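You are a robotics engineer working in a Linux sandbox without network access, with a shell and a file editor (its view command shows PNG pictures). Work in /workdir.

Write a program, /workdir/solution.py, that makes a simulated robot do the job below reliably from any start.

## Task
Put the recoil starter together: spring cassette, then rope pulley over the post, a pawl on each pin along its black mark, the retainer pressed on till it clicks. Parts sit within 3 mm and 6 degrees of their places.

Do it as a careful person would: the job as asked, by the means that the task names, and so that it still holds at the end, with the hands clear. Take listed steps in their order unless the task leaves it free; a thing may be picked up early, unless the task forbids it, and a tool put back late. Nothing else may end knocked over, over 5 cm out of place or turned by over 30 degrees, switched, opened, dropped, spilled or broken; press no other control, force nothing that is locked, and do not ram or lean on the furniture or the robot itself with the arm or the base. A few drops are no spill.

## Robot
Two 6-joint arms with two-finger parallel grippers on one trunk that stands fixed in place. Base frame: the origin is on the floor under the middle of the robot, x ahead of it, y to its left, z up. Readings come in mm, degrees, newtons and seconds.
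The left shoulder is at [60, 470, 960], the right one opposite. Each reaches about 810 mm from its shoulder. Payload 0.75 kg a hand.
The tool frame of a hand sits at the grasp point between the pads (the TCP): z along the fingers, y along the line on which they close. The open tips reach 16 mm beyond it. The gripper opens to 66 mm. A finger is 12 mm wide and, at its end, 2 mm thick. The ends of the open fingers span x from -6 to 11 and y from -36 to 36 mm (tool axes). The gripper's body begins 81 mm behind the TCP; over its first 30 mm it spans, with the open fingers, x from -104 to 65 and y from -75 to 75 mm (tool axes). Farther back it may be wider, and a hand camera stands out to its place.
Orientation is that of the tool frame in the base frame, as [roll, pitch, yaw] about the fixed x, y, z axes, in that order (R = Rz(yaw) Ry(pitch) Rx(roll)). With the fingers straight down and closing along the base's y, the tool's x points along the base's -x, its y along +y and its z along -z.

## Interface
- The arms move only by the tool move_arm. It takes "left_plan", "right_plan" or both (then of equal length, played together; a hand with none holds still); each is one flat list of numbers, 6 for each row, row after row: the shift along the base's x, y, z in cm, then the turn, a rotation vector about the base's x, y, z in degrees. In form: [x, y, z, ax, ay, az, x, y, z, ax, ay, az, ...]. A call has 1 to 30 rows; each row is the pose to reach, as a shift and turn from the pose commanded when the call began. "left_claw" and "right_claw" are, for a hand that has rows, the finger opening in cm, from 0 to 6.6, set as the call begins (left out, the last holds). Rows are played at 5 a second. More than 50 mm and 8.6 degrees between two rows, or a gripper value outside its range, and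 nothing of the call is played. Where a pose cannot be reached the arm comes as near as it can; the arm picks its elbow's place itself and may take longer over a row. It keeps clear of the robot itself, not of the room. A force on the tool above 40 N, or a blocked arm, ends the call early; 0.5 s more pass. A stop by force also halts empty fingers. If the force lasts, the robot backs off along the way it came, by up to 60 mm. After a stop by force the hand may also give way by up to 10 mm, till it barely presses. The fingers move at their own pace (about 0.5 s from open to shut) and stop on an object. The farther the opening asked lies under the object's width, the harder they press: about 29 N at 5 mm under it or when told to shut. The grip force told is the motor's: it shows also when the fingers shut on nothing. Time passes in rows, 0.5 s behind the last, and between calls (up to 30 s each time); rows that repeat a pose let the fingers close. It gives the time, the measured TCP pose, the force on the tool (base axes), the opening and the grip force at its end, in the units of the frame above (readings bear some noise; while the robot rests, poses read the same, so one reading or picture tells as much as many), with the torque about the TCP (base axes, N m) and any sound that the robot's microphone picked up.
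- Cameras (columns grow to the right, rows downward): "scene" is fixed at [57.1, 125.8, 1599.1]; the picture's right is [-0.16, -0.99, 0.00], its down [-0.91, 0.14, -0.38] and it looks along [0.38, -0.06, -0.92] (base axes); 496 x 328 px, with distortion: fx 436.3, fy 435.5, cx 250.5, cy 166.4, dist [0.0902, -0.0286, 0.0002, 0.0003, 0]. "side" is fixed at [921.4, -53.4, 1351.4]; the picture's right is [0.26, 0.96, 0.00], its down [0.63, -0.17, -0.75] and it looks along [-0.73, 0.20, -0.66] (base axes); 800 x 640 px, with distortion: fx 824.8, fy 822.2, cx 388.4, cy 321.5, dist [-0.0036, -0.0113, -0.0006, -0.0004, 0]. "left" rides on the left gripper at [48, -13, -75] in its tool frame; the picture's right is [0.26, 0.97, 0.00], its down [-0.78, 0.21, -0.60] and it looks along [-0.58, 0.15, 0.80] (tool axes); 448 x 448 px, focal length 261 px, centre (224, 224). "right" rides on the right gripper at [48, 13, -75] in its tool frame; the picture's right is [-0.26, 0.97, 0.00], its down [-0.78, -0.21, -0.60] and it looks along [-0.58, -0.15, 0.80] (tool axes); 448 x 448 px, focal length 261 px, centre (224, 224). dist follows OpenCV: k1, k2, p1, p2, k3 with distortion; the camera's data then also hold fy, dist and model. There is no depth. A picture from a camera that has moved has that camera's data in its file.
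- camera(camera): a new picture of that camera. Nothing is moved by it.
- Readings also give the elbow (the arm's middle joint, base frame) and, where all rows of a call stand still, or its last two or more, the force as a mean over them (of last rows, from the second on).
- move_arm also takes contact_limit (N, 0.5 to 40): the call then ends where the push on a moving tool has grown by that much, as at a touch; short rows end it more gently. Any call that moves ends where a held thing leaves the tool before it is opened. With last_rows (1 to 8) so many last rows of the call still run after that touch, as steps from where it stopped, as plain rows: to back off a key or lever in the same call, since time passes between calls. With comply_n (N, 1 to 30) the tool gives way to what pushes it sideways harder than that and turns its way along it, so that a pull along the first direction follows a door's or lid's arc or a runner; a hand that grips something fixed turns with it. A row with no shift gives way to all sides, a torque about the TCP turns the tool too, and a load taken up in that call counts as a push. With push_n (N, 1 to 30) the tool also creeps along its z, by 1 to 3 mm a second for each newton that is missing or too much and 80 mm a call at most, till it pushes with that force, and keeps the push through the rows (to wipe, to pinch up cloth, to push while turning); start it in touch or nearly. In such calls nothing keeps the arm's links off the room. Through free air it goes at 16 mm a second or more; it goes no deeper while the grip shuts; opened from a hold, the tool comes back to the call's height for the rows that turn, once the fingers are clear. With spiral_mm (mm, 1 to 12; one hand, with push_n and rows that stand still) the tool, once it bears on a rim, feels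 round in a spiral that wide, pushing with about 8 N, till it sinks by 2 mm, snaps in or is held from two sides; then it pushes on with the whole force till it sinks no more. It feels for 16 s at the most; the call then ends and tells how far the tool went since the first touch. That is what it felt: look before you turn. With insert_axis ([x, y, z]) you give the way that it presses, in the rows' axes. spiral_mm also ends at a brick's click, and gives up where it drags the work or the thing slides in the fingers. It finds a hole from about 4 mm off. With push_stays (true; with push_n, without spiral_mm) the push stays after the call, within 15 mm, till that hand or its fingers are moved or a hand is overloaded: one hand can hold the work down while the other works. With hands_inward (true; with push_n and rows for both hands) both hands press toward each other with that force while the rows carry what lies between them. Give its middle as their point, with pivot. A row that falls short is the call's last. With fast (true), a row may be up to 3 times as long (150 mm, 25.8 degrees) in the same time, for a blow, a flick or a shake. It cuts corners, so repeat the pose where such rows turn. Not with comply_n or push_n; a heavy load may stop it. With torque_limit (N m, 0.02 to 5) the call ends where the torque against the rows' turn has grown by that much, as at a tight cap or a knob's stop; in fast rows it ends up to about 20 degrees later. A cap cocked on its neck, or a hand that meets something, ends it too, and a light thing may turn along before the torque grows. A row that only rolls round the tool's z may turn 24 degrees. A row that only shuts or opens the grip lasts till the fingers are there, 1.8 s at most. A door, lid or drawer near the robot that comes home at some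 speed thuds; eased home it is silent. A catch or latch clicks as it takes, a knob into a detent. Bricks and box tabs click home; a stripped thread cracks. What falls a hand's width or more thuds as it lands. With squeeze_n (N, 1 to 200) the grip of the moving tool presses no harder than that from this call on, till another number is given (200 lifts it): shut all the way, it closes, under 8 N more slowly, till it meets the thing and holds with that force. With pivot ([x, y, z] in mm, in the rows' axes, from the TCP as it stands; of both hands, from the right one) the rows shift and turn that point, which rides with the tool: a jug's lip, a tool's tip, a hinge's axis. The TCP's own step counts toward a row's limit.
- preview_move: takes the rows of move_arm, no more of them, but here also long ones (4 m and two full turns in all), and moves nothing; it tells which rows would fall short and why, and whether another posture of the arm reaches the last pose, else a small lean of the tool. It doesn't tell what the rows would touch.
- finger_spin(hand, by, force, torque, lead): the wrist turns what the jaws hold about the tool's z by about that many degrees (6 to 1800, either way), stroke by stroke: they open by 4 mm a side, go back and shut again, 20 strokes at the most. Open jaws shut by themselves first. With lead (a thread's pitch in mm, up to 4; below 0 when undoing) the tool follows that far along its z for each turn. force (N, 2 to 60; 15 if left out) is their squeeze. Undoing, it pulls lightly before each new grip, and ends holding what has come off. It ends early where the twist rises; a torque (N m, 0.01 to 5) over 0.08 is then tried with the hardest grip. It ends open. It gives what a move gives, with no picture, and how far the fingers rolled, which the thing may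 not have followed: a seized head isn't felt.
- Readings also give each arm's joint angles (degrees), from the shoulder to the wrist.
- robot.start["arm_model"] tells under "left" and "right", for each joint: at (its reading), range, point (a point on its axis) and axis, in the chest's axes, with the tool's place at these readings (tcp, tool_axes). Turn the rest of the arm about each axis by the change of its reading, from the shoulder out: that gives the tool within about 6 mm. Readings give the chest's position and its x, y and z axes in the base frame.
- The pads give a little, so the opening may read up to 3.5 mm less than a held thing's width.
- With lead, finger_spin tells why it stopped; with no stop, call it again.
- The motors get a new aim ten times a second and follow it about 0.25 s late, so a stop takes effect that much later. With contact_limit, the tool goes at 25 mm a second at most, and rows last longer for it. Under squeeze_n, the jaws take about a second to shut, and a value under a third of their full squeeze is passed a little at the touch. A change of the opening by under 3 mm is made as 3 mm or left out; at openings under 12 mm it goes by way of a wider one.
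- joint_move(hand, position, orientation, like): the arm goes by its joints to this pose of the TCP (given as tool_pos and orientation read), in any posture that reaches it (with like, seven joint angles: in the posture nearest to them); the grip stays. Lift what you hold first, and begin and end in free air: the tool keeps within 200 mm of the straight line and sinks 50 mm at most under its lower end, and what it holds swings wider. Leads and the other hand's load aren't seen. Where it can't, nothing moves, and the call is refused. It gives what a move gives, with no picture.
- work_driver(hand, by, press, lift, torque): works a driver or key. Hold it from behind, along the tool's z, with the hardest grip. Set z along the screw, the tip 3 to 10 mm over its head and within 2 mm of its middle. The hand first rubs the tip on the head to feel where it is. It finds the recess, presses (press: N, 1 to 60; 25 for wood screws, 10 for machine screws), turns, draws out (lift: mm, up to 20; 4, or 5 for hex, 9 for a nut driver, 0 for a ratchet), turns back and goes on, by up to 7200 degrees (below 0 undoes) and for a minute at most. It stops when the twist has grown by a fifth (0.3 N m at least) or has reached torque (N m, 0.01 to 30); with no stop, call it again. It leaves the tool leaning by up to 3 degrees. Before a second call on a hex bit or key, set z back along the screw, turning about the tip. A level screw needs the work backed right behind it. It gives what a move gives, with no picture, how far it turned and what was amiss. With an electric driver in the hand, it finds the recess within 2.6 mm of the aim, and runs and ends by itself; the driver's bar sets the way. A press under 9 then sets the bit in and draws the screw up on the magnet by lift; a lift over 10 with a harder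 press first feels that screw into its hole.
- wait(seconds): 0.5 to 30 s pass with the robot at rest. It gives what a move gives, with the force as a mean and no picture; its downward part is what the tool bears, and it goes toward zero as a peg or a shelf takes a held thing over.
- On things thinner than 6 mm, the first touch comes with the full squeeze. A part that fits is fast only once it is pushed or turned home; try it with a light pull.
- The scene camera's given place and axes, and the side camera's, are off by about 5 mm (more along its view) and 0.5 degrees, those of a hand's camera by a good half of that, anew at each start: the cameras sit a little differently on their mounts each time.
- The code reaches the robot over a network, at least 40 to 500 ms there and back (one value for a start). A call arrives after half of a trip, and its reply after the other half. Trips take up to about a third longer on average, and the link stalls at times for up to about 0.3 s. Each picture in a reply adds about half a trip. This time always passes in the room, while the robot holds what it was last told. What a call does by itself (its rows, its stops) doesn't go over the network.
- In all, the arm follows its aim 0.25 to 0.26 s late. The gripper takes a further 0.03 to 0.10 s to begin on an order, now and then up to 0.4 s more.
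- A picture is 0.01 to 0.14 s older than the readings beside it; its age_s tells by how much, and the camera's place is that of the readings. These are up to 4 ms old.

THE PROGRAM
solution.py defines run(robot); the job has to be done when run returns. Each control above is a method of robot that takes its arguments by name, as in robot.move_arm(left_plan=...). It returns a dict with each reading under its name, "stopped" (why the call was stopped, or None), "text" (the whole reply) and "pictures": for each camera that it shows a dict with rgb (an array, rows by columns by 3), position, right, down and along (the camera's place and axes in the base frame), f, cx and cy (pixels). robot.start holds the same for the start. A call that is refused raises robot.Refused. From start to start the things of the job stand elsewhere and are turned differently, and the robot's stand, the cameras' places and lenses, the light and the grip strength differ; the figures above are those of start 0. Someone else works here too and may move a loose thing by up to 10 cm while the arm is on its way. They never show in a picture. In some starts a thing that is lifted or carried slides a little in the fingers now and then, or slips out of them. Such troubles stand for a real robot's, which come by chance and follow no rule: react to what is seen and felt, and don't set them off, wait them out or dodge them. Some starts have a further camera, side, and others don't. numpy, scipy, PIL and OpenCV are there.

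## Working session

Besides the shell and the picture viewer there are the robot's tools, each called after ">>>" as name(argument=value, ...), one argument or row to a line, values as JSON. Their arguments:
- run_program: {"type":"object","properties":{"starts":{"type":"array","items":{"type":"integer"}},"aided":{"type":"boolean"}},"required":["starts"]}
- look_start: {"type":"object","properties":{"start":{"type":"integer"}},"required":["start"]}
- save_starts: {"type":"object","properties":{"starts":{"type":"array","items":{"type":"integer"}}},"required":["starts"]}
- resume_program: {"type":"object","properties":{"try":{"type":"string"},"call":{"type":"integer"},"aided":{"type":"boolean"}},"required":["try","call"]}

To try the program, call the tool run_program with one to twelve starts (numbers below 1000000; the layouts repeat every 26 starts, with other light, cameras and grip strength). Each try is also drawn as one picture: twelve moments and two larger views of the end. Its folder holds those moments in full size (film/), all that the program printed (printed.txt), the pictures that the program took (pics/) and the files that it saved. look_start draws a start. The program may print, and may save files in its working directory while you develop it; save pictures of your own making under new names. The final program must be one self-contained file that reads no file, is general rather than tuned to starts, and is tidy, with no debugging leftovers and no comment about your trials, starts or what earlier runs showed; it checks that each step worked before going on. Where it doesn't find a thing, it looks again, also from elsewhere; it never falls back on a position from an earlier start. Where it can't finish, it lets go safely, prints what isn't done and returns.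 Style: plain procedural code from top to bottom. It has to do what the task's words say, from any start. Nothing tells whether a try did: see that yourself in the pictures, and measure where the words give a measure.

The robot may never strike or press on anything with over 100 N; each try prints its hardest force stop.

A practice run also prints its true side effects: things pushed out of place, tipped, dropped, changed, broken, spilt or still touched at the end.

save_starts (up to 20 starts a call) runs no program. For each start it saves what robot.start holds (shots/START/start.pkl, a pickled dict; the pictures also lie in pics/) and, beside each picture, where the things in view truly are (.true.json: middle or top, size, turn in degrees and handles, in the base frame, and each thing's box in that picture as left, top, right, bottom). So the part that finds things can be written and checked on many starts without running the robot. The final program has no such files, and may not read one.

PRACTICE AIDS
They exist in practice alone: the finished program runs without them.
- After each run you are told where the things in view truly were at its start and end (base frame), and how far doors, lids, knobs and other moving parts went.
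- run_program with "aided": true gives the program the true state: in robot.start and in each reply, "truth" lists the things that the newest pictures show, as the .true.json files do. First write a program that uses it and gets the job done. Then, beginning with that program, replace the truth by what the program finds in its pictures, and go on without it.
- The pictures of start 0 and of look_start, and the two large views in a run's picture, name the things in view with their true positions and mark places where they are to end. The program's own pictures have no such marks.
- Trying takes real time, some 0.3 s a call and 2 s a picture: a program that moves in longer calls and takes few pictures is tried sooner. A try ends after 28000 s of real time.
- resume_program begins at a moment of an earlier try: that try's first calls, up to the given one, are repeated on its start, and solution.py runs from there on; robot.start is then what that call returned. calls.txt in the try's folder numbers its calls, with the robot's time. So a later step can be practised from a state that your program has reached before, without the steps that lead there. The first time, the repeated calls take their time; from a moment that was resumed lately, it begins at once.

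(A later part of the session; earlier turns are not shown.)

```bash
cd /workdir; sed -n 331,800p src/g_job.py; cat src/z_dev.py; cat src/build.sh
```

```text
def roll_to_mark(world, arm, place):
    """The pulley may have turned under the pawl that is held on its pin: roll the hand after it."""
    for _ in range(3):
        relax(arm)
        aim(world, arm, world.pulley, place)
        off = yaw_of(inv(world.pulley.pose @ place) @ held_pose(arm))
        note('  ROLL', off)
        if abs(off) < 1.5:
            return
        follow(arm, [steady_joints(arm) - (0, 0, 0, 0, 0, np.clip(off, -12, 12) / tool_of(arm)[2, 2])], free=False)


def pinched_span(tool):
    """From where to where, across the fingers, a pawl reaches in between the pads of a tool on it."""
    rim = teardrop(PAWL_HEAD, PAWL_TIP, PAWL_LENGTH, count=60)[0]
    x, y, z = (carry_points(inv(tool), [(*point, z) for point in rim for z in (5, 7, 9)]) - FINGERTIP).T
    between = y[(np.abs(x) < 5.4) & (z < 0)]
    return between.min(), between.max()


def plan_pinch(world, pawl):
    """Arm, tool pose on the pulley and opening with which to swing a pawl toward its mark."""
    solids, options = cylinders(others(world, pawl)), []
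    post = cylinders([SimpleNamespace(kind="post", pose=world.housing.pose)])
    for grip, skew in product(grips("pawl"), (0, 15, -15, 30, -30, 45, -45)):
        ahead = 2.5 + 6 * max(0, grip.pose[0, 2])
        tool = pose((PAWL_LENGTH, 0, 1), skew) @ pose((ahead, 0, 0), PAWL_TAPER) @ grip.pose
        low, high = pinched_span(tool)
        tool = tool @ pose((0, (low + high) / 2, 0))
        for arm, most in product(world.arms, (30, 18, 9)):
            swing = np.clip(off_mark(pawl), -most, most)
            opening = high - low + 2 * (PAWL_LENGTH * abs(np.sin(np.radians(swing))) + 2.5)
            place = pin_of(pawl) @ pose(yaw=off_mark(pawl) - swing) @ tool
            price = seat_price(world, arm, world.pulley.pose @ place @ inv(grip.pose), grip, solids)
            if price < np.inf:
                gap = clearance(world, world.pulley.pose @ place, hand_points(opening), post)
                price += (4 / gap if gap > 1 else np.inf) + (skew / 20) ** 2 + 2 * arm.parked - abs(swing) / 4
                options.append((price, arm, place, opening))
    best = min(options, key=lambda option: option[0], default=(np.inf,))
    if best[0] == np.inf:
        raise Failure("no arm can get at the pawl's tip")
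    note('PINCH', best[0], best[1].side, best[3], 'yaw', yaw_of(inv(pin_of(pawl)) @ best[2]), joints_for(best[1], world.pulley.pose @ best[2]))
    return best[1:]


def turn_to_mark(world, pawl):
    """Swing a pawl round its pin: the fingers close gently on its tip, over the mark's."""
    arm, place, opening = plan_pinch(world, pawl)
    use(world, arm)
    travel(world, arm, raised(world.pulley.pose @ place, 26))
    for height, across in ((16, 1.2), (8, 0.6), (0, 0.5)):
        picture = hand_picture(arm)
        keep('pinch_pawl', arm, picture)
        sight_assembly(world, picture)
        set_opening(arm, opening)
        goal = raised(world.pulley.pose @ place, height)
        move(arm, goal, step=4)
        settle(arm, goal, across=across, upright=1.5)
    note('  pinch at', to_vector(inv(goal) @ tool_of(arm)))
    set_opening(arm, 0, squeeze_n=6)
    note('  pinched', arm.opening)
    set_opening(arm, opening)
    rise(arm)
    set_opening(arm, WIDE_OPEN)


def inspect_pawls(world):
    """See both pawls on their pins, and give the one that lies farther off its mark."""
    spot, pawls = world.housing.pose[:2, 3], seated(world, "pawl")
    arm = min(world.arms, key=lambda arm: distance(arm, spot) + 150 * arm.parked)
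    use(world, arm)
    for turn in (0, 50, -50, 0):
        picture = look_at(world, arm, spot, turn, 20, 85)
        keep('inspect_pawl', arm, picture)
        seen = sight_assembly(world, picture)
        note('  MARKS', len(seen), np.array([off_mark(pawl) for pawl in pawls]))
        if len(seen) == 2:
            return max(pawls, key=lambda pawl: abs(off_mark(pawl)))
        for pawl in pawls:
            if all(pawl is not other for other in seen):
                picture = behind(picture, ("post", world.housing.pose))
                found = sight_pawl(picture, world.pulley.pose @ pin_of(pawl), 2.4, range(-120, 121, 8))
                if found is not None:
                    pawl.place = inv(world.pulley.pose) @ found
        place_housing(world, world.housing.pose)
    for pawl in pawls:
        if all(pawl is not other for other in seen):
            pawl.base, pawl.measured = None, False
    raise Failure("a pawl is not on its pin")


def align_pawls(world):
    for count in range(8):
        pawl = inspect_pawls(world)
        if abs(off_mark(pawl)) < 3 + 0.3 * count:
            return
        turn_to_mark(world, pawl)
    raise Failure("a pawl does not come to lie along its mark")


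def press_home(arm):
    """Press the held retainer straight down, harder and harder, until it clicks.
    Each joint is led by as much as it gives under that push."""
    start = backward(arm.side, arm.command)
    lead = -effects(arm, arm.joints, arm.grasp.pose[:3, 3])[2] * GIVE
    commands = [forward(arm.side, start + lead * push) for push in range(0, 70, 5)]
    for count in range(1, len(commands)):
        if arm.clicked or arm.reply[arm.side + "_force"][2] > 32:
            break
        send(arm, [commands[count]] * 2)
        note('  push', count, carry_points(held_pose(arm), (0, 0, 0)), arm.reply[arm.side + '_force'], arm.clicked)
    send(arm, commands[count - 1::-1])
    if not arm.clicked:
        raise Failure("the retainer does not click")


def check_seat(world, arm, thing, base, place):
    """Look at a part that has been let go. It counts as seated only if it lies at its place."""
    picture = hand_picture(arm)
    keep('after_' + thing.kind, arm, picture)
    sight_assembly(world, behind(picture, (thing.kind, thing.pose)))
    target = pose((base.pose @ place)[:3, 3], yaw_of(thing.pose))
    if thing.kind == "pawl":
        picture = behind(picture, ("post", world.housing.pose))
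    found, quality = wide_fit(picture, thing.kind, target, 4, doubts(3, 3, 2, 1.5, 1.5, 8),
                              ALL_YAWS.get(thing.kind, (0,)))
    error = to_vector(inv(target) @ found)
    note('  CHECK', thing.kind, quality, error)
    if quality < SEEN - 0.1:
        raise Failure(f"the {thing.kind} is not to be seen at its place")
    thing.pose, thing.measured = level(found), True
    if norm(error[:3]) > 2.7 or norm(error[3:5]) > 4:
        raise Failure(f"the {thing.kind} does not lie at its place")
    thing.pose = at_height(picture, thing.pose, target[2, 3])
    thing.base, thing.place = base, inv(base.pose) @ thing.pose


# ------------------------------------------------------------------ the job

def recover(world, arm):
    """After a mishap, put back what a hand still holds and lift the hand clear."""
    if arm.parked:
        return
    set_opening(arm, 0 if holding(arm) else min(WIDE_OPEN, arm.opening + 16))
    if holding(arm) and arm.grasp.thing.base is None:
        rise(arm)
        if not world.housing.measured:
            survey(world)
        put_down(world, arm, resting_place(world, arm))
    elif holding(arm):
        release(arm)
    elif arm.grasp:
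        arm.grasp.thing.pose = pose((*held_pose(arm)[:2, 3], BENCH_HEIGHT))
    arm.grasp = None
    rise(arm)


def let_go(world, arm):
    """Set down what a hand holds right where it is."""
    if holding(arm):
        frame = held_pose(arm)
        lower(arm, raised(tool_of(arm), BENCH_HEIGHT - frame[2, 3]), arm.grasp.pose[:3, 3], beyond=2)
        release(arm)
    arm.grasp = None
    rise(arm)


def install(world, kind):
    """Bring a part of this kind to its seat."""
    if not world.housing.measured:
        find_housing(world)
    if kind == "retainer":
        align_pawls(world)
    for _ in range(6):
        thing = find(world, kind)
        arm, grip, base, place = plan(world, thing)
        if not arm.calibrated:
            calibrate(world, arm)
            continue
        use(world, arm)
        take(world, arm, thing, grip)
        if base is not None:
            break
        put_down(world, arm, place)
    else:
        raise Failure(f"the {kind} cannot be brought within reach")
    arm.clicked = False
    insert(world, arm, base, place)
    if kind == "pawl":
        roll_to_mark(world, arm, place)
    elif kind == "retainer":
        press_home(arm)
        thing.base, thing.place = base, place
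    release(arm)
    check_seat(world, arm, thing, base, place)


def to_do(world):
    return [thing.kind for thing in sorted(world.things[1:], key=lambda thing: SEAT[thing.kind]) if thing.base is None]


def attempt(step, *arguments):
    """Whether a step has worked; if not, the reason is printed."""
    try:
        step(*arguments)
        return True
    except (Failure, arguments[0].robot.Refused) as trouble:
        print(f"Trouble: {trouble}.")
        return False


def run(robot):
    world = new_world(robot)
    while to_do(world) and world.failures < 6:
        if attempt(install, world, to_do(world)[0]):
            world.failures = 0
        else:
            world.failures += 1
            for arm in world.arms:
                attempt(recover, world, arm) or attempt(let_go, world, arm)
    for arm in world.arms:
        attempt(park, world, arm)
    print("Not done: " + ", ".join(to_do(world)) if to_do(world) else "The starter is assembled.")


import pickle, time, traceback, os
np.set_printoptions(precision=2, suppress=True, linewidth=200)
LOG, NOTES, T0 = [], [], time.time()
def note(*a):
    NOTES.append(' '.join(str(np.round(x, 2) if isinstance(x, (float, np.floating, np.ndarray)) else x) for x in a))
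note.moves = []
def keep(name, arm, picture):
    LOG.append((name, arm.side, SimpleNamespace(**{k: v for k, v in vars(picture).items() if k != 'channels'}), tool_of(arm), arm.opening, arm.grasp and arm.grasp.prior, snap(WORLD[0])))
    note(f'  [{len(LOG) - 1} {name} t={arm.reply["time"]}]')
def snap(world):
    robot = world.robot
    world.robot = None
    for arm in world.arms: arm.robot = None; arm.reply = {k: v for k, v in arm.reply.items() if k != 'pictures'}
    data = pickle.dumps(world)
    world.robot = robot
    for arm in world.arms: arm.robot = robot
    return data
class Counted:
    def __init__(self, robot): self._r, self.n = robot, 0
    def __getattr__(self, name):
        value = getattr(self._r, name)
        if name in ('start', 'Refused'): return value
        def call(**k):
            self.n += 1
            reply = value(**k)
            heard = [l for l in reply['text'].split('\n') if l.startswith(('heard', 'stopped'))]
            if heard: note('   HEARD', self.n, reply.get('time'), heard)
            return reply
        return call
_run, _print, _new_world, _install, WORLD = run, print, new_world, install, []
def print(*a):
    note('PRINT', *a); _print(str(a[0])[:110])
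def new_world(robot):
    if robot.start['time'] > 1:
        path = open('/workdir/resume.txt').read().strip()
        world = pickle.load(open('/workdir/runs/' + path, 'rb')); world.robot = robot
        robot.n = int(path.split('_')[-1][:-4])
        for arm in world.arms: arm.robot = robot
    else:
        world = _new_world(robot)
    WORLD.append(world)
    return world
def install(world, kind):
    open(f'w_{kind}_{world.robot.n}.pkl', 'wb').write(snap(world))
    note('INSTALL', kind, 'call', world.robot.n)
    _install(world, kind)
def run(robot):
    try:
        _run(Counted(robot))
    except Exception:
        note(traceback.format_exc()); raise
    finally:
        note('real', time.time() - T0, 'cpu', time.process_time())
        pickle.dump(LOG, open('log.pkl', 'wb')); pickle.dump(note.moves, open('moves.pkl', 'wb')); open('notes.txt', 'w').write('\n'.join(NOTES) + '\n')
#!/bin/bash
cd /workdir/src
if [ "$1" = final ]; then cat a_geo.py b_move.py c_see.py d_find.py e_plan.py f_look.py g_job.py | grep -vE '^\s*(note|keep)[(.]' > ../solution.py
else cat a_geo.py b_move.py c_see.py d_find.py e_plan.py f_look.py g_job.py z_dev.py > ../solution.py; fi
python -m pyflakes ../solution.py 2>/dev/null; python -c "import ast;ast.parse(open('../solution.py').read())"; wc -l ../solution.py
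```

```bash
cd /workdir; cat src/d_find.py src/e_plan.py
```

```text
# ------------------------------------------------------------------ finding things

CELL = 2.0
GRID = np.stack(np.meshgrid(np.arange(160, 820, CELL), np.arange(-440, 560, CELL), indexing="ij"), -1)


def within(spot, radius):
    return norm(GRID - spot, axis=2) < radius


def plan_view(picture, height):
    """What lies at a height over the bench, as seen from above: its lightness, its redness and
    its blueness, each against the usual value, and the share of it that the picture shows."""
    points = np.dstack([GRID, np.full(GRID.shape[:2], BENCH_HEIGHT + height)])
    pixels = project(picture, np.eye(4), points).astype(np.float32)
    sight = points - picture.camera[:3, 3]
    shown = cv2.remap(1 - picture.hidden, pixels, None, cv2.INTER_NEAREST) > 0
    shown &= (sight @ picture.camera[:3, 2] > 40) & (-sight[..., 2] > 0.35 * norm(sight, axis=2))
    blur = 0.9 * picture.focal[0] / (picture.camera[2, 3] - BENCH_HEIGHT)
    colours = np.log(cv2.GaussianBlur(picture.rgb.astype(np.float32), (0, 0), blur) + 4)
    red, green, blue = cv2.split(cv2.remap(colours, pixels, None, cv2.INTER_LINEAR))
    layers = [(red + green + blue) / 3, red - green, blue - green]
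    if shown.any():
        layers = [layer - np.median(layer[shown]) for layer in layers]
    return [layer * shown for layer in layers] + [shown.astype(np.float32)]


def stencil(radius):
    steps = CELL * np.arange(-(radius // CELL), radius // CELL + 1)
    return np.stack(np.meshgrid(steps, steps, indexing="ij"), -1)


def ring_mean(layer, inner, outer):
    distance = norm(stencil(outer), axis=2)
    kernel = (distance >= inner) & (distance <= outer)
    return cv2.filter2D(layer, -1, kernel / kernel.sum())


def ramp(layer, low, high):
    return np.clip((layer - low) / (high - low), 0, 1)


def stands_out(layer, inner, outer, gap):
    """By how much a ring or disc exceeds its surroundings, even their higher parts."""
    around = [ring_mean(value, outer + gap, outer + gap + 8) for value in (layer, layer ** 2)]
    return ring_mean(layer, inner, outer) - around[0] - 0.7 * np.sqrt(np.maximum(around[1] - around[0] ** 2, 0))


def red_paint(view):
    return ramp(view[1] + view[2].clip(max=0), 0.1, 0.35)


def black_paint(view):
    return ramp(-view[0], 0.1, 0.5) * (1 - red_paint(view))


def likeness(picture, kind):
    """How much each spot of the bench looks like a kind of thing; about 1 for a clear one."""
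    light, red, blue, shown = view = plan_view(picture, {"housing": 14, "pulley": 23}.get(kind, 7))
    if kind == "housing":
        paint = red_paint(view) + 0.3 * (1 - shown)
        return (ring_mean(paint, 47, 58) - ring_mean(paint, 70, 82)) / 0.75
    if kind == "retainer":
        return stands_out(ramp(-blue - red.clip(min=0), 0, 0.4), 8, 18, 8) / 0.7
    if kind == "pawl":
        return stands_out(ramp(np.minimum(1.5 * red, -blue), 0, 0.5), 0, 6, 11) / 0.6
    if kind == "cassette":
        steel = stands_out((blue - red).clip(-0.05, 0.2), 9, 24, 8) / 0.1
        return np.minimum(steel, 1) * (0.4 + 0.6 * ramp(ring_mean(light, 11, 20) - ring_mean(light, 0, 5), -0.05, 0.2))
    spots, light = stencil(26), light.clip(-1, 0.5)
    inside = norm(spots, axis=2) <= 26
    spread = np.sqrt(np.maximum(ring_mean(light ** 2, 0, 26) - ring_mean(light, 0, 26) ** 2, 0) + 0.02)
    best = 0
    for yaw in range(0, 180, 15):
        marks = [(0, 0, 7.6)] + [(*(pose(yaw=yaw) @ pin @ (x, 0, 0, 1))[:2], radius)
                                 for pin in PINS for x, _, radius, _, _ in BODY["pawl"]]
        white = np.min([norm(spots - (x, y), axis=2) > radius for x, y, radius in marks], 0)
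        kernel = inside * (white - white[inside].mean()) / white[inside].std() / inside.sum()
        best = np.maximum(best, cv2.filter2D(light, -1, kernel))
    return best / spread / 0.7


def clutter_likeness(picture):
    """Evidence for and against the bottle, the funnel and a carton at each spot."""
    foot, middle, shoulder, cap = (plan_view(picture, height) for height in (6, 72, 135, 194))
    disc = (norm(stencil(30), axis=2) <= 30).astype(np.uint8)

    def solid(view):
        return cv2.morphologyEx(red_paint(view), cv2.MORPH_CLOSE, disc)

    def brown(view):
        return ramp(view[1] - view[2], 0, 0.25) * (1 - red_paint(view))

    def vote(colour, view, radius):
        return ring_mean((2 * colour(view) - 1) * view[3], 0, radius)

    return {"bottle": (sum(vote(solid, view, 34) for view in (foot, middle, shoulder)) + vote(black_paint, cap, 16)) / 4,
            "funnel": vote(red_paint, foot, 44) - 2 * ring_mean(solid(foot), 52, 62),
            "carton": (vote(brown, foot, 52) + vote(brown, middle, 52)) / 2}


def handle_yaw(picture, spot):
    """The housing's yaw, from the black starter handle at its side."""
    view = plan_view(picture, 18)
    black = black_paint(view) * ramp(-view[0], 0.3, 1)
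    outward = norm(GRID - spot, axis=2)
    near = (outward > 66) & (outward < 90)
    ways = (GRID - spot)[near] / outward[near, None]
    return max(range(0, 360, 5), key=lambda yaw: black[near][ways @ heading(yaw + 90) > 0.93].sum())


def peaks(scores, spacing, least, count=4):
    """The best spots of a map, in their order, as pairs of score and place."""
    scores, found = scores.copy(), []
    while len(found) < count and scores.max() > least:
        spot = GRID.reshape(-1, 2)[scores.argmax()]
        found.append((scores.max(), spot))
        scores[within(spot, spacing)] = 0
    return found


# ------------------------------------------------------------------ keeping clear

BEAM_FRONT, BEAM_TOP = 192.0, 836.0     # the robot's own crossbeam


def box_points(*spans):
    axes = [np.linspace(low, high, int((high - low) / 18) + 2) for low, high in spans]
    points = np.array(list(product(*axes)))
    return points[((points == points.min(0)) | (points == points.max(0))).sum(1) > 1]


HAND_POINTS = np.vstack([
    box_points((-32, 27), (-78, 78), (-115, -72)), box_points((-105, -55), (-25, 25), (-140, -86)),
    box_points((36, 64), (-24, 24), (-100, -72)),
    [(*point, z) for point in ring(45, 12)[0] for z in range(-120, -240, -25)]])
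FINGER_POINTS = np.vstack([box_points((-30, 27), (0, 30), (-70, -50))] + [
    FINGER[a] + np.outer(np.linspace(0, 1, 9) ** 2, FINGER[b] - FINGER[a]) for a, b in ((0, 3), (0, 6), (1, 4), (2, 5))])


def cylinders(things):
    """What the things take up, as rows of x, y, radius and top."""
    return np.array([(*carry_points(thing.pose, (x, y, 0))[:2], radius, thing.pose[2, 3] + top)
                     for thing in things if thing.pose is not None
                     for x, y, radius, _, top in BODY[thing.kind]]).reshape(-1, 4)


def others(world, thing):
    return [other for other in world.things if other is not thing]


def hand_points(opening, load=None):
    """Points on the hand, in the tool frame; load is a held thing's kind and pose there."""
    finger = FINGER_POINTS + (0, opening / 2, 0)
    points = [HAND_POINTS, finger, finger * (1, -1, 1)]
    if load:
        for x, y, radius, bottom, _ in BODY[load[0]]:
            points.append(carry_points(load[1], np.c_[ring(radius, 12)[0] + (x, y), [bottom] * 12]))
    return np.vstack(points)


def clearance(world, tool, points, solids):
    """The least gap between the hand and the solids, the clutter, the bench and the robot's beam."""
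    points = carry_points(tool, points)
    gap = min(np.maximum(points[:, 0] - BEAM_FRONT, np.abs(points[:, 2] - BEAM_TOP + 30) - 30).min(),
              points[:len(HAND_POINTS), 2].min() - BENCH_HEIGHT)
    solids = np.vstack([solids, world.clutter])
    solids = solids[norm(solids[:, :2] - tool[:2, 3], axis=1) < solids[:, 2] + 220]
    if len(solids):
        beside = np.hypot(points[:, :1] - solids[:, 0], points[:, 1:2] - solids[:, 1]) - solids[:, 2]
        gap = min(gap, np.maximum(beside, points[:, 2:] - solids[:, 3]).min())
    return gap


def strain(arm, tool):
    """How awkward a pose is for the arm; infinite where it cannot be taken."""
    q = joints_for(arm, tool)
    if (q != q.clip(*WORK_RANGE)).any():
        return np.inf
    tilt = 180 - lean_of(tool)
    return (tilt / 20) ** 2 + (q[5] / 120) ** 2 + (q[3] / 40) ** 2 + (
        max(0, 42 - q[2]) / 15 + max(0, q[1] - 62) / 3 + max(0, 22 - q[4]) / 4)


def cost(world, arm, tool, points, solids):
    """Strain, plus a price for coming near anything."""
    price = strain(arm, tool)
    if price < np.inf:
        gap = clearance(world, tool, points, solids)
        price += 4 * max(0, 1 - gap / 25) ** 2 if gap > 3 else np.inf
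    return price


def within_reach(arm, tool):
    """The pose, drawn toward the shoulder if it lies too far out, and with the wrist bent no more than it can."""
    wrist = tool[:3, 3] - HAND * tool[:3, 2] - carry_points(arm.base, SHOULDER[arm.side])
    room = np.sqrt(max(WRIST_REACH ** 2 - wrist[2] ** 2, 0))
    q = joints_for(arm, pose((*wrist[:2] * min(0, room / norm(wrist[:2]) - 1), 0)) @ tool)
    q[4] = min(q[4], WORK_RANGE[1, 4])
    return tool_at(arm, q)


def travel(world, arm, goal):
    """Go to a pose by a way that keeps the hand and its load clear of everything.
    Only near its ends may that way come as close to things as these do."""
    start = tool_of(arm)
    points = hand_points(arm.opening, arm.grasp and (arm.grasp.thing.kind, arm.grasp.pose))
    solids = cylinders(others(world, arm.grasp and arm.grasp.thing))
    ends = [(end[:3, 3], clearance(world, end, points, solids) - 2) for end in (start, goal)]

    def spare(tool):
        margin = min(22, *(gap + 0.2 * norm(tool[:3, 3] - end) for end, gap in ends))
        return clearance(world, tool, points, solids) - margin

    best = -np.inf, None
    for attempt in range(200):
        height = max(start[2, 3], goal[2, 3]) + (15 * attempt if attempt < 8 else world.chance.uniform(0, 200))
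        stops = [raised(tool, height - tool[2, 3]) for tool in (start, goal)]
        if attempt >= 8:
            shift = pose((*world.chance.normal(0, 70, 2), 0))
            stops = [stops[0], *[shift @ stop for stop in stops if world.chance.random() < 0.7], stops[1]]
        stops = [within_reach(arm, stop) for stop in stops]
        stops = [stop for stop in stops if min(norm(stop - start), norm(stop - goal)) > 1] + [goal]
        tools = [tool for a, b in zip([start] + stops, stops) for tool in line(arm.side, a, b)]
        path = np.array([joints_for(arm, tool) for tool in tools])
        if np.abs(path - path.clip(*FULL_RANGE)).max() < 2:
            best = max(best, (min(map(spare, tools)), stops), key=lambda way: way[0])
        if best[0] >= -attempt / 25:
            break
    else:
        raise Failure(f"no free way for the {arm.side} arm")
    note('    way', attempt, best[0], len(best[1]))
    arm.parked = False
    move(arm, *best[1])


def park(world, arm):
    if not arm.parked:
        out = np.sign(SHOULDER[arm.side][1])
        travel(world, arm, pose((380, out * 580, 1080), 0, 180))
        arm.parked = True
```

```bash
cd /workdir; cat src/f_look.py; cat ed.py q.sh t_h.py; cat v1.py v3.py dv.py
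```

```text
# ------------------------------------------------------------------ keeping track of things

ON_BENCH = doubts(10, 10, 1.0, 0.7, 0.7, 10)
ALL_YAWS = {"housing": range(-6, 9, 3), "pulley": range(-90, 90, 9), "pawl": range(-180, 180, 12)}
NEAR_YAWS = {"housing": range(-6, 9, 3), "pulley": range(-12, 13, 6), "pawl": range(-18, 19, 6)}
RADIUS = {"housing": 66, "cassette": 28, "pulley": 39, "pawl": 15, "retainer": 21}
CLUTTER = {"bottle": [(42, 194)], "funnel": [(50, 25), (34, 55), (14, 102)], "carton": [(60, 72)]}
SEEN = 0.55                 # share of a thing's edges that a picture has to confirm


def new_world(robot):
    """Each thing has a pose, if known. A seated part also has its base and its place on that."""
    things = [SimpleNamespace(kind=kind, pose=None, base=None, place=None, measured=False, home=None)
              for kind in ("housing", "cassette", "pulley", "pawl", "pawl", "retainer")]
    return SimpleNamespace(robot=robot, arms=[new_arm(robot, side) for side in SHOULDER], things=things,
                           cameras=[name for name in ("scene", "side") if name in robot.start["pictures"]],
                           housing=things[0], pulley=things[2], clutter=np.zeros((0, 4)), misses=[], stands=[],
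                           failures=0, chance=np.random.default_rng(0))


def loose(world, kind):
    held = [arm.grasp.thing for arm in world.arms if arm.grasp]
    return [thing for thing in world.things
            if thing.kind == kind and thing.base is None and all(thing is not other for other in held)]


def seated(world, kind=None):
    return [thing for thing in world.things if thing.base is not None and kind in (None, thing.kind)]


def place_housing(world, frame):
    """Note the housing's pose, and with it those of the parts on it."""
    world.housing.pose, world.housing.measured = frame, True
    for thing in seated(world):
        thing.pose = thing.base.pose @ thing.place


def distance(arm, spot):
    return norm(spot[:2] - SHOULDER[arm.side][:2])


def handiest_arm(world, spot):
    return min(world.arms, key=lambda arm: distance(arm, spot) - 90 * arm.calibrated)


def use(world, arm):
    """Get the other arm out of the way, and this one calibrated."""
    if not arm.calibrated:
        calibrate(world, arm)
    for other in world.arms:
        if other is not arm:
            park(world, other)


def sweep(world):
    """Pictures of the hands' cameras from high over the bench."""
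    pictures = []
    for arm in world.arms:
        out = np.sign(SHOULDER[arm.side][1])
        for x, y, yaw in ((300, 330, -40), (330, 150, -30), (440, 150, -30), (440, 150, -110)):
            travel(world, arm, pose((x, out * y, 960), out * yaw, 190))
            pictures.append(hand_picture(arm))
        park(world, arm)
    return pictures


def survey(world, thorough=False):
    """Find the housing, the clutter and the loose parts from afar, with the arms out of the way."""
    for arm in world.arms:
        park(world, arm)
    fixed = [prepare(world.robot.camera(camera=name)["pictures"][name])
             for name in world.cameras]
    pictures = fixed + (sweep(world) if thorough else [])
    housing = world.housing
    sightings = [(picture, spot) for picture in pictures
                 for _, spot in peaks(likeness(picture, "housing"), 100, 0.95, 1)]
    if not sightings:
        if thorough:
            raise Failure("the housing is not to be seen")
        return survey(world, True)
    picture, spot = sightings[0]
    if not (housing.measured and norm(spot - housing.pose[:2, 3]) < 28):
        place_housing(world, pose((*spot, BENCH_HEIGHT), handle_yaw(picture, spot)))
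        housing.measured = False
    for picture, spot in sightings:
        if norm(housing.pose[:2, 3] - spot) < 45:
            picture.camera = pose((*housing.pose[:2, 3] - spot, 0)) @ picture.camera

    free = within(housing.pose[:2, 3], 430) & ~within(housing.pose[:2, 3], 72)
    votes = [clutter_likeness(behind(picture, ("housing", housing.pose))) for picture in fixed]
    world.clutter, apart_from = np.zeros((0, 4)), ~within(housing.pose[:2, 3], 95)
    for name, shape in CLUTTER.items():
        for _, spot in peaks(sum(vote[name] for vote in votes) * apart_from, 100, 0.15, 2 if name == "carton" else 1):
            world.clutter = np.vstack([world.clutter, [(*spot, r, BENCH_HEIGHT + top) for r, top in shape]])
            apart_from &= ~within(spot, 100)
            free &= ~within(spot, 45)
            note(' clutter', name, spot, _)

    for kind in ("pulley", "retainer", "cassette", "pawl"):
        scores = np.max([likeness(picture, kind) * (0.75 if k else 1) for k, picture in enumerate(pictures)], 0)
        for missed, spot in world.misses:
            scores[within(spot, 22)] *= 0.6 if missed == kind else 1
        for thing in loose(world, kind):
            found = peaks(scores * free, 25, 0.1, 1)
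            note(' survey', kind, found)
            thing.pose, thing.measured = pose((*found[0][1], BENCH_HEIGHT)) if found else None, False
            if found:
                free &= ~within(found[0][1], RADIUS[kind] + 5)


def viewpoint(world, arm, spot, turn=0, back=55, height=85):
    """An easy pose from which the arm's camera sees a spot. turn is counted from the
    direction in which the arm reaches out to the spot."""
    yaw = bearing(spot - SHOULDER[arm.side][:2]) + turn
    points, solids, options = hand_points(WIDE_OPEN), cylinders(world.things), []
    for aside, tilt, farther in product(range(-150, 180, 30), range(-30, 40, 10), (0, 40, 80, 130, 190)):
        place = spot - (back + farther) * heading(yaw + aside)
        tool = pose((*place, BENCH_HEIGHT + height + 0.45 * farther), yaw + aside, 180 - tilt)
        _, down, depth = carry_points(inv(tool @ arm.mount), (*spot, BENCH_HEIGHT))
        price = strain(arm, tool) / 3 + (aside / 45) ** 2 + farther / 40 + 12 * (down / depth - 0.1) ** 2
        if price < np.inf and -0.5 < down / depth < 0.6:
            options.append((price, tool))
    for _, tool in sorted(options, key=lambda option: option[0]):
        if clearance(world, tool, points, solids) > 14:
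            return tool
    raise Failure(f"the {arm.side} camera cannot get a view of {np.round(spot)}")


def look_at(world, arm, spot, *view):
    travel(world, arm, viewpoint(world, arm, spot, *view))
    if arm.opening < WIDE_OPEN - 1:
        set_opening(arm, WIDE_OPEN)
    return hand_picture(arm)


def sight_housing(world, picture, doubt, rises=(0,)):
    """The housing's pose in a picture, or None. It is sought where it was, then farther off."""
    known = world.housing.pose

    def near(guess, span):
        parts = [(thing.kind, guess @ inv(known) @ thing.pose) for thing in seated(world)]
        return wide_fit(behind(picture, *parts), "housing", guess, span, doubt, NEAR_YAWS["housing"])

    best = near(known, 14)
    if best[1] < 0.7:
        for _, spot in peaks(likeness(picture, "housing") * within(known[:2, 3], 170), 60, 0.3, 2):
            for rise in rises:
                best = best_fit([best, near(pose((*spot, known[2, 3] + rise), yaw_of(known)), 14)])
    if apart(best[0], known) > 2:
        best = near(best[0], 1.2)
    note('  housing q', best[1], to_vector(inv(known) @ best[0]) if best[1] else '')
    return best[0] if best[1] > SEEN else None


def solve_arm(arm, mount, views):
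    """Fit the arm's joint offsets, its camera's mount and the housing's pose to its views,
    each of them joint angles and the housing's pose in the camera. Gives that pose and the misfit."""
    spread = np.array([0.2, 0.4, 0.4, 3, 3, 3, 0.5, 0.5, 0.7, 0.3, 0.3, 0.3])
    first = level(forward(arm.side, views[0][0]) @ mount @ views[0][1])

    def errors(x):
        camera, housing, result = mount @ from_vector(x[6:12]), first @ pose(x[12:15], x[15]), []
        for q, seen in views:
            error = to_vector(inv(housing) @ forward(arm.side, q + x[:6]) @ camera @ seen)
            error[5] = between_vents(error[5])
            result += [*error / (0.3, 0.3, 0.4, 0.15, 0.15, 0.15) * 190 / norm(seen[:3, 3])]
        return np.r_[result, x[:12] / spread]

    solution = least_squares(errors, np.zeros(16))
    arm.offsets, arm.mount = solution.x[:6], mount @ from_vector(solution.x[6:12])
    return first @ pose(solution.x[12:15], solution.x[15]), np.abs(solution.fun[:-12]).max()


def between_vents(angle):
    """The housing looks the same every 15 degrees."""
    return (angle + 7.5) % 15 - 7.5


def calibrate(world, arm):
    """Learn how the hand truly stands, from views of the housing from several sides."""
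    for other in world.arms:
        if other is not arm:
            park(world, other)
    pictures, views = [], []
    known = world.housing.pose if world.housing.measured else None
    for view in [(0, 85, 130), (65, 60, 100), (-65, 60, 100), (0, 45, 90)] * 3:
        picture = look_at(world, arm, world.housing.pose[:2, 3], *view)
        keep('cal', arm, picture)
        pictures.append(picture)
        seen = sight_housing(world, picture, doubts(20, 20, 20, 4, 4, 10), (0, -9, 9))
        if seen is None:
            survey(world)
            continue
        mount, quality = find_mount(arm, pictures[-4:])
        mount = mount if quality > 0.6 else arm.given_mount
        views.append((arm.joints, inv(picture.camera) @ seen))
        housing, misfit = solve_arm(arm, mount, views)
        if misfit > 4:
            views = views[-1:]
            housing, misfit = solve_arm(arm, mount, views)
        agreed = pose((*housing[:2, 3], BENCH_HEIGHT), yaw_of(housing))
        if known is not None and apart(known, housing) < 35:
            agreed = pose(known[:3, 3], yaw_of(housing) + between_vents(yaw_of(known) - yaw_of(housing)))
        arm.base = agreed @ inv(housing)
        place_housing(world, agreed @ pose(yaw=15 * round(wrap(yaw_of(world.housing.pose) - yaw_of(agreed)) / 15)))
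        note('view', len(views), arm.offsets, housing[:3, 3], yaw_of(housing), 'misfit', misfit, 'base', agreed[:3, 3] - housing[:3, 3], yaw_of(arm.base))
        if len(views) >= 4 and quality > 0.6:
            arm.calibrated = True
            return
    raise Failure(f"the {arm.side} camera has not seen the housing well enough")


def find_housing(world):
    """Find the housing from afar, measure it from near by, and survey the bench from it."""
    survey(world)
    arm = handiest_arm(world, world.housing.pose[:2, 3])
    if arm.calibrated:
        picture = look_at(world, arm, world.housing.pose[:2, 3], 0, 85, 130)
        seen = sight_housing(world, picture, doubts(20, 20, 2, 1, 1, 10))
        if seen is None:
            raise Failure("the housing is not where it was")
        place_housing(world, level(seen))
    else:
        calibrate(world, arm)
    survey(world)


def sight_loose(world, arm, picture, kind, near):
    """The loose part of a kind that a picture shows nearest to a spot, or None."""
    scores = likeness(picture, kind) * within(near, 140)
    for thing in world.things:
        if thing.pose is not None and (thing is world.housing or thing.measured and thing.kind != kind):
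            scores[within(thing.pose[:2, 3], RADIUS[thing.kind])] = 0
    spots = [spot for _, spot in peaks(scores, 22, 0.45, 3)]
    for spot in sorted(spots, key=lambda spot: norm(spot - near)) + [near]:
        found, quality = wide_fit(picture, kind, pose((*spot, BENCH_HEIGHT)), 12, ON_BENCH, ALL_YAWS.get(kind, (0,)))
        note('  sight', kind, spot, quality, found[:3, 3], yaw_of(found))
        if quality > SEEN:
            thing = min(loose(world, kind), key=lambda t: 100 if t.pose is None else apart(t.pose, found))
            thing.pose, thing.measured = level(found), True
            return thing
    return None


def find(world, kind):
    """A loose part of this kind, with its pose measured from near by."""
    for attempt in range(5):
        known = [thing for thing in loose(world, kind) if thing.pose is not None]
        if known:
            known.sort(key=lambda t: (t.home is None, apart(t.pose, world.housing.pose)))
            thing = known[world.failures % len(known)]
            if thing.measured:
                return thing
            spot = thing.pose[:2, 3]
            arm = handiest_arm(world, spot)
            use(world, arm)
            for turn in (0, 60, -60)[:2 + (attempt > 0)]:
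                picture = look_at(world, arm, spot, turn)
                keep('see_' + kind, arm, picture)
                thing = sight_loose(world, arm, picture, kind, spot)
                if thing:
                    return thing
            world.misses.append((kind, spot))
        survey(world, thorough=attempt % 2 == 1)
    raise Failure(f"the {kind} is not to be found")


def sub(f,a,b):
    f='src/'+f; s=open(f).read(); assert s.count(a)==1,(f,a,s.count(a)); open(f,'w').write(s.replace(a,b))
def func(f,name,new):
    import re
    f='src/'+f; s=open(f).read()
    m=re.search(r'^def '+name+r'\(.*?(?=^\S|\Z)',s[:],re.S|re.M)
    a=m.start(); rest=s[a+4:]
    n=re.search(r'\n\n\n|\n*\Z',rest)
    b=a+4+n.start()
    s=s[:a]+new.strip('\n')+s[b:] if new.strip() else s[:a]+s[b+3:]
    open(f,'w').write(s)
#!/bin/bash
for r in "$@"; do echo "== $r"; grep -E '^(PLAN|PRINT|INSTALL|PINCH|  (ROLL|MARKS|LOWERED|CHECK|UNSETTLED|width)|   HEARD|real|view 4)' runs/$r/notes.txt | tr -s ' ' | cut -c1-170; done
from dv import *
import glob
def variants(p,kind,tool,prior):
    guess=tool@prior; yaw=bearing(prior[1,:2])-90
    spin=12 if kind=='pulley' else 3
    out=[]
    starts=[guess@pose(yaw=yaw)@pose((x,0,0))@pose(yaw=-yaw) for x in (0,-2,2)]
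    out.append(best_fit([fit(p,kind,guess,doubts(2.5,.6,.7,1,1,spin,yaw=yaw),start=st) for st in starts]))
    starts=[guess@pose(yaw=yaw)@pose((x,0,z))@pose(yaw=-yaw) for x in (0,-3,3) for z in (0,-3,3)]
    out.append(best_fit([fit(p,kind,guess,doubts(4,.6,3,1,6,spin,yaw=yaw),start=st) for st in starts]))
    return [(q,to_vector(inv(guess@pose(yaw=yaw))@f@pose(yaw=yaw))) for f,q in out]
for run in sys.argv[2:]:
    L=log(run); first=None
    for i,e in enumerate(L):
        name,side,p,tool,op,prior=e[:6]
        if name.split('_')[0] not in('held','aim') or sys.argv[1] not in name: continue
        if name.startswith('held'): first=prior; print()
        if first is None: first=prior
        r=variants(full(p),name.split('_')[1],tool,first)
        print(run[-2:],i,name[:4],op,*[f'{q:.2f} {np.round(v,1)}' for q,v in r])
from dv import *
L=log(sys.argv[1]); idx=[int(a) for a in sys.argv[2].split(',')]
half=int(sys.argv[3]) if len(sys.argv)>3 else 70; z=int(sys.argv[4]) if len(sys.argv)>4 else 3
ims=[]
for i in idx:
    name,side,p,tool,op,prior=L[i][:6]; p=full(p)
    kind=name.split('_')[-1]
    c=project(p,tool,FINGERTIP)
    im=crop(p,[(kind,tool@prior)] if prior is not None else [],centre=c,half=half,z=z)
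    cv2.putText(im,f'{i} {name} {op}',(5,15),0,.5,(0,255,255),1); ims.append(im)
mont(ims,'pics/m.png',4 if half*z<=180 else 3)
from dv import *
L=log(sys.argv[1]); ims=[]
for i in [int(a) for a in sys.argv[2].split(',')]:
    name,side,p,tool,op,prior=L[i][:6]
    im=(255*(p.rgb[:,:,::-1]/255)**.8).astype(np.uint8).copy()
    cv2.putText(im,f'{i} {name} {op}',(5,15),0,.5,(0,255,255),1); ims.append(im)
mont(ims,'pics/m.png',3)
import sys,pickle,cv2,numpy as np
import solution as s
from solution import *
from mont import mont
from builtins import print
np.set_printoptions(precision=2,suppress=True,linewidth=200)
def log(run):
    import glob
    L=pickle.load(open(glob.glob(f'runs/{run}*/log.pkl')[0],'rb'))
    return L
def full(p):
    r,g,b=cv2.split((p.rgb.astype(np.float32)/255)**2.2); p.channels=[(r+g+b)/3,r-(g+b)/2,r-2*b]; return p
def crop(p,items,centre=None,half=70,z=4,gam=.8):
    im=cv2.resize((255*(p.rgb[:,:,::-1]/255)**gam).astype(np.uint8),None,fx=z,fy=z,interpolation=cv2.INTER_CUBIC)
    for (kind,T),col in zip(items,[(0,255,0),(255,0,255),(255,255,0),(0,0,255)]):
        for u in edges_in_view(p,kind,T)[1]: cv2.circle(im,tuple(np.round(((u+.5)*z-.5)*16).astype(int)),16,col,-1,cv2.LINE_AA,4)
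    c=project(p,items[0][1],[0,0,5]) if centre is None else centre
    x,y=np.clip(np.round(c).astype(int),half,448-half)
    return im[(y-half)*z:(y+half)*z,(x-half)*z:(x+half)*z].copy()
```

```bash
cd /workdir; ls runs | tail -30; python t_h.py pawl 032_start74 032_start58 032_start62 2>&1 | cut -c1-150
```

```text
018_start1
018_start3
019_start1
020_start1
021_start55
021_start57
022_start1
023_start52
023_start55
023_start57
023_start73
024_start73
025_start73
026_start73
027_start73
028_start73
029_start73
030_start59
030_start61
030_start64
030_start69
030_start71
030_start99
031_start59
032_start53
032_start54
032_start56
032_start58
032_start62
032_start74

74 24 held 11.2 0.75 [ 0.5  0.7  1.1 -0.9 -0.4  3. ] 0.87 [-0.5  0.6  2.8 -0.1 -0.   3.6]

74 29 held 11.2 0.79 [ 1.5  0.6  0.8  0.2  0.1 -0.2] 0.81 [ 1.2  0.5  1.5  0.4  0.6 -0. ]
74 30 aim_ 11.2 0.75 [ 1.5  0.5  0.9 -0.  -0.1 -0.6] 0.73 [ 1.2  0.5  1.6 -0.1  0.2 -0.3]
74 31 aim_ 11.2 0.79 [ 1.6  0.6  0.9  0.1 -0.1 -0. ] 0.77 [ 1.3  0.5  1.4 -0.1  0.2  0.1]
74 32 aim_ 11.2 0.92 [ 1.7  0.6  0.7 -0.  -0.3 -0.3] 0.96 [ 1.2  0.5  1.6  0.3  0.  -0. ]
74 33 aim_ 11.2 0.58 [ 1.7  0.7  0.7 -0.6 -0.1  0.6] 0.88 [ 1.7  0.5  2.6  0.2 -6.8  0.5]
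74 34 aim_ 11.2 0.53 [ 1.4  0.6  0.4 -0.4  0.   0. ] 0.86 [ 0.7  0.3  3.6  0.3 -4.7 -0.5]
74 35 aim_ 11.2 0.62 [ 0.9  0.7  0.2 -0.3  0.1 -0.8] 0.75 [ 1.   0.5  3.7  0.1 -7.9  0.1]
74 36 aim_ 11.2 0.59 [-0.4  0.5 -0.1  0.2  0.   1.6] 0.95 [  1.4   0.4   3.9  -0.4 -12.    1.1]
74 37 aim_ 11.2 0.52 [ 1.   0.8  0.2 -0.9 -0.2  1. ] 0.79 [ 0.9  0.6  3.4  0.3 -6.8  1.1]
74 38 aim_ 11.2 0.54 [ 1.9  1.1  0.3 -0.3 -0.1  0.2] 0.78 [-0.6  0.3  5.   0.2 -3.   0.3]
74 39 aim_ 11.2 0.64 [-0.2  0.3 -0.2 -0.2 -0.   0.2] 0.84 [  1.9   0.6   3.   -0.1 -11.8  -0.1]
74 40 aim_ 11.2 0.53 [ 0.5  0.5  0.2 -0.1  0.1 -2.7] 0.71 [-0.1  0.3  4.7  0.2 -5.2 -1.4]
74 41 aim_ 11.2 0.56 [ 1.7  0.9  0.6 -0.8 -0.1  1.1] 0.73 [ 1.9  0.8  2.2 -0.1 -8.3  0.8]
74 42 aim_ 11.2 0.57 [-0.3  0.4 -0.1  0.4  0.1  0.8] 0.69 [ 1.9  0.7  2.1 -0.2 -7.6  0.6]

74 48 held 11.2 0.92 [-1.9  0.3  0.  -0.   0.2  2.5] 0.91 [-2.1  0.3  0.1  0.   0.3  2.5]

74 53 held 11.0 0.84 [ 1.9  0.6  0.9 -0.1 -0.4 -1.1] 0.84 [ 1.1  0.3  2.4 -0.3  0.8 -1. ]
74 54 aim_ 11.0 0.93 [ 1.8  0.6  1.1 -0.1 -0.3 -1.1] 0.97 [ 1.4  0.5  1.8 -0.3  0.1 -1.2]
74 55 aim_ 11.0 0.98 [ 1.8  0.6  1.1 -0.1 -0.3 -1.1] 1.00 [ 1.4  0.5  1.8 -0.2  0.1 -1.1]
74 56 aim_ 11.0 0.98 [ 1.8  0.6  1.2 -0.1 -0.4 -0.8] 1.00 [ 1.4  0.4  2.  -0.2  0.  -0.9]
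74 57 aim_ 11.0 0.98 [ 1.8  0.6  1.1 -0.1 -0.3 -0.8] 1.00 [ 1.4  0.4  1.9 -0.3  0.1 -1. ]
74 58 aim_ 11.0 0.97 [ 1.8  0.6  1.1 -0.1 -0.3 -0.8] 1.00 [ 1.4  0.5  2.  -0.2 -0.1 -1.2]

58 27 held 11.1 0.92 [ 0.1 -0.2  0.6  0.2  0.   0.4] 0.92 [-0.1 -0.3  0.8 -0.2  1.6  0. ]
58 28 aim_ 11.1 0.91 [ 0.3 -0.3  0.3 -0.3 -0.1  0.5] 0.91 [ 0.2 -0.3  0.6 -0.3 -0.1  0.5]
58 29 aim_ 11.1 0.94 [ 0.3 -0.4  0.3 -0.5  0.   0.4] 0.94 [ 0.2 -0.3  0.5 -0.5  0.2  0.3]
58 30 aim_ 11.1 0.91 [ 0.3 -0.3  0.4 -0.3 -0.2  0.3] 0.91 [ 0.2 -0.3  0.6 -0.2 -0.6  0.4]

58 36 held 11.1 0.35 [ 0.6  0.3  0.1 -0.2  0.   2.9] 0.49 [ 4.2 -0.1  6.7 -0.6 -5.8  3.7]

58 41 held 11.1 0.92 [-2.8 -0.3  0.1  0.2  0.2  0.4] 0.96 [-3.1 -0.3  0.5  0.3  0.5  0.4]
58 42 aim_ 11.1 0.98 [-2.8 -0.3  0.1  0.2  0.3  0.4] 0.98 [-3.2 -0.3  0.4  0.2  0.8  0.3]
58 43 aim_ 11.1 0.84 [-2.7 -0.3  0.1  0.2 -0.1  0.3] 0.88 [-3.2 -0.2  0.5  0.3  0.   0.2]
58 44 aim_ 11.1 0.88 [-2.6 -0.4 -0.1  0.1  0.3  0.6] 0.88 [-2.7 -0.4 -0.   0.1  0.4  0.5]

62 27 held 11.3 1.00 [ 2.   0.5 -0.2 -0.2  0.6 -0.5] 1.00 [ 1.9  0.5 -0.2 -0.2  0.9 -0.5]
62 28 aim_ 11.3 0.93 [ 2.2  0.5 -0.4 -0.3  0.2 -0.5] 0.93 [ 2.3  0.6 -0.6 -0.3  0.1 -0.5]
62 29 aim_ 11.3 0.83 [ 1.6  0.4  0.4 -0.   0.1 -1.8] 0.89 [ 1.   0.3  1.   0.   1.1 -1.7]
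62 30 aim_ 11.3 0.80 [ 2.2  0.5 -0.4 -0.4 -0.1 -0.3] 0.82 [-0.4  0.   3.   0.4 -1.2 -2.6]
62 31 aim_ 11.3 0.77 [ 2.1  0.5 -0.3 -0.4  0.1 -0.2] 0.80 [ 0.2 -0.1  2.6 -0.4 -3.9  0.7]
62 32 aim_ 11.3 0.80 [ 2.2  0.5 -0.4 -0.4  0.1 -0.8] 0.80 [ 2.3  0.5 -0.6 -0.3 -0.1 -0.8]

62 38 held 11.3 0.81 [ 2.1  0.5 -0.3  0.2  0.   1.4] 0.78 [ 2.2  0.6 -1.1 -0.   0.1  1.6]

62 43 held 11.3 0.85 [-0.2 -0.3  0.6  0.2 -0.3  0.4] 0.85 [-1.  -0.2  1.8  0.1  0.8  0.3]
62 44 aim_ 11.3 0.73 [-0.2 -0.4  0.5  0.2 -0.3  0.6] 0.79 [-0.6 -0.4  1.2 -0.1  0.3  0.6]
62 45 aim_ 11.3 0.84 [-0.2 -0.4  0.4 -0.1  0.1  0.3] 0.81 [-0.5 -0.4  0.9 -0.1  0.2  0.4]
62 46 aim_ 11.3 0.94 [-0.3 -0.4  0.6  0.1 -0.2  0.5] 0.94 [-0.5 -0.4  1.   0.  -0.   0.5]
62 47 aim_ 11.3 0.94 [-0.3 -0.4  0.6  0.1 -0.1  0.5] 0.94 [-0.6 -0.3  1.   0.1  0.3  0.5]
```

```bash
cd /workdir; for k in cassette pulley retainer; do echo $k; python t_h.py $k 032_start56 032_start58 032_start62 032_start53 2>&1 | cut -c1-150; done
```

```text
cassette

56 11 held 54.3 0.92 [-0.8 -0.3  0.6 -0.   0.5  0. ] 0.92 [-0.9 -0.3  0.7 -0.1  0.7 -0. ]
56 12 aim_ 54.3 0.99 [-0.8 -0.3  0.6 -0.1  0.6  0. ] 0.99 [-0.9 -0.3  0.7 -0.1  0.7 -0. ]
56 13 aim_ 54.3 0.96 [-0.8 -0.3  0.6 -0.   0.5  0. ] 0.96 [-0.9 -0.3  0.7 -0.   0.6 -0. ]

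58 11 held 52.5 0.87 [-0.4 -0.1  0.8 -0.1  0.1 -0. ] 0.87 [-0.6 -0.1  1.  -0.   0.3 -0. ]
58 12 aim_ 52.5 0.99 [-0.8 -0.2  1.  -0.2  0.7  0. ] 0.99 [-1.  -0.2  1.1 -0.2  0.8 -0. ]
58 13 aim_ 52.5 0.98 [-0.7 -0.2  0.9 -0.2  0.6 -0. ] 0.98 [-0.8 -0.2  1.  -0.3  0.7 -0. ]

62 11 held 52.9 0.80 [-0.6  0.2  0.7 -0.1  0.6  0. ] 0.82 [-0.4  0.2 -1.3 -0.3  3.9  0. ]
62 12 aim_ 52.9 0.99 [-0.6  0.2  0.8 -0.1  0.9 -0. ] 0.98 [-0.8  0.1  1.  -0.   1.3 -0. ]
62 13 aim_ 52.9 0.97 [-0.7  0.1  0.9 -0.1  1.  -0. ] 0.96 [-0.8  0.1  1.1 -0.1  1.3 -0. ]

53 11 held 52.4 0.88 [-0.9 -0.1  0.6 -0.   0.5 -0. ] 0.88 [-1.  -0.1  0.7 -0.   0.6 -0. ]
53 12 aim_ 52.4 0.95 [-1.  -0.1  0.6 -0.1  0.6 -0. ] 0.97 [-1.1 -0.1  0.7 -0.   0.7 -0. ]
53 13 aim_ 52.4 0.96 [-0.8 -0.1  0.5 -0.   0.4 -0. ] 0.96 [-0.9 -0.1  0.6 -0.   0.6 -0. ]
pulley

56 22 held 52.2 0.33 [-0.9  0.  -0.2  0.4  0.2  2.1] 0.35 [-0.7 -0.3  1.5 -0.  -2.1  1.4]

56 27 held 51.5 0.94 [-0.7  0.1 -0.2  0.2  0.3 -0.5] 0.95 [-0.7  0.1 -0.2  0.2  0.3 -0.5]
56 28 aim_ 51.3 0.52 [-1.8 -0.3 -0.8 -0.3  0.2 -0.1] 0.92 [-2.1  0.1 -3.3  0.1  4.4  0.4]
56 29 aim_ 51.3 0.48 [-1.3 -0.  -1.6  0.2  0.3 -0. ] 0.92 [-2.1  0.1 -3.3  0.1  4.4  0.4]

58 19 held 51.3 0.95 [ 0.8 -0.1 -0.2 -0.2 -0.2  0.5] 0.95 [ 0.8 -0.1 -0.2 -0.2 -0.2  0.5]
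58 20 aim_ 51.3 0.92 [ 0.6 -0.  -0.2 -0.2 -0.   0.5] 0.93 [ 0.6 -0.  -0.2 -0.2 -0.   0.5]
58 21 aim_ 51.3 0.96 [ 0.6 -0.  -0.2 -0.2 -0.   0.4] 0.96 [ 0.6 -0.1 -0.2 -0.2 -0.   0.4]

62 19 held 51.3 0.78 [ 0.2  0.4 -0.3 -0.3  0.1 -0.4] 0.78 [ 0.3  0.4 -0.3 -0.3  0.1 -0.4]
62 20 aim_ 51.3 0.85 [ 0.2  0.4 -0.3 -0.3  0.  -0.5] 0.85 [ 0.2  0.4 -0.3 -0.3  0.  -0.5]
62 21 aim_ 51.3 0.45 [-1.3  0.1 -0.8 -0.1 -0.2 -3.4] 0.83 [ 0.2  0.4 -6.9 -0.2 -0.2  0. ]

53 19 held 53.0 0.92 [ 0.3 -0.1 -0.5  0.  -0.6 -0.3] 0.92 [ 0.3 -0.1 -0.5  0.  -0.6 -0.3]
53 20 aim_ 53.0 0.92 [ 0.3 -0.4 -0.2 -0.8 -0.2 -0.3] 0.93 [ 0.3 -0.4 -0.2 -0.8 -0.2 -0.3]
53 21 aim_ 53.0 0.94 [ 0.3 -0.5 -0.2 -0.9 -0.2 -0.3] 0.94 [ 0.3 -0.5 -0.2 -0.9 -0.2 -0.3]
53 22 aim_ 53.0 0.94 [ 0.3 -0.4 -0.2 -0.8 -0.2 -0.3] 0.95 [ 0.3 -0.4 -0.2 -0.7 -0.2 -0.3]
retainer

56 54 held 20.7 0.82 [-0.1  0.2  1.4  0.  -0.5  0. ] 0.84 [-0.2  0.2  1.6  0.  -0.4 -0. ]
56 55 aim_ 20.7 0.75 [-0.2  0.2  1.5  0.1 -0.2  0. ] 0.78 [-0.4  0.2  1.8  0.2 -0.1 -0. ]
56 56 aim_ 20.7 0.78 [ 0.1  0.1  0.9 -0.  -0.7  0. ] 0.77 [-0.1  0.2  1.4  0.2 -0.4 -0. ]

58 55 held 21.0 0.70 [ 0.  -0.1  0.6  0.1  0.7 -0. ] 0.76 [-0.6  0.1  0.9  0.3  1.7  0. ]
58 56 aim_ 21.0 0.76 [ 0.  -0.1  0.5  0.2  1.6 -0. ] 0.77 [-0.1 -0.1  0.5  0.1  2.2  0. ]
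58 57 aim_ 21.0 0.78 [ 0.2 -0.1  0.4  0.2  1.6 -0. ] 0.77 [-0.  -0.1  0.5  0.1  2.1  0. ]

62 54 held 20.2 0.71 [-0.1 -0.1 -1.7 -0.   0.3 -0. ] 0.71 [-0.1 -0.2 -1.9 -0.2  0.3 -0. ]
62 55 aim_ 20.2 0.49 [-1.1  0.3 -0.2  0.   0.9  0. ] 0.68 [-0.3 -0.2 -4.1 -0.4  1.7 -0. ]
62 56 aim_ 20.2 0.53 [-1.1  0.4  0.6 -0.1 -0.   0. ] 0.58 [-0.5 -0.1 -3.5 -0.1  3.5 -0. ]

53 47 held 20.8 0.70 [-0.9  0.5  1.2 -0.1  0.2  0. ] 0.72 [-1.3  0.5  1.4 -0.   2.4  0. ]
53 48 aim_ 20.8 0.64 [ 0.1  0.2  0.1 -0.3  1.1  0. ] 0.72 [-1.3  0.5  1.2  0.1  2.5 -0. ]
53 49 aim_ 20.8 0.67 [-0.   0.1  0.2 -0.6  1.3  0. ] 0.72 [-1.4  0.6  1.3  0.1  2.7 -0. ]
```

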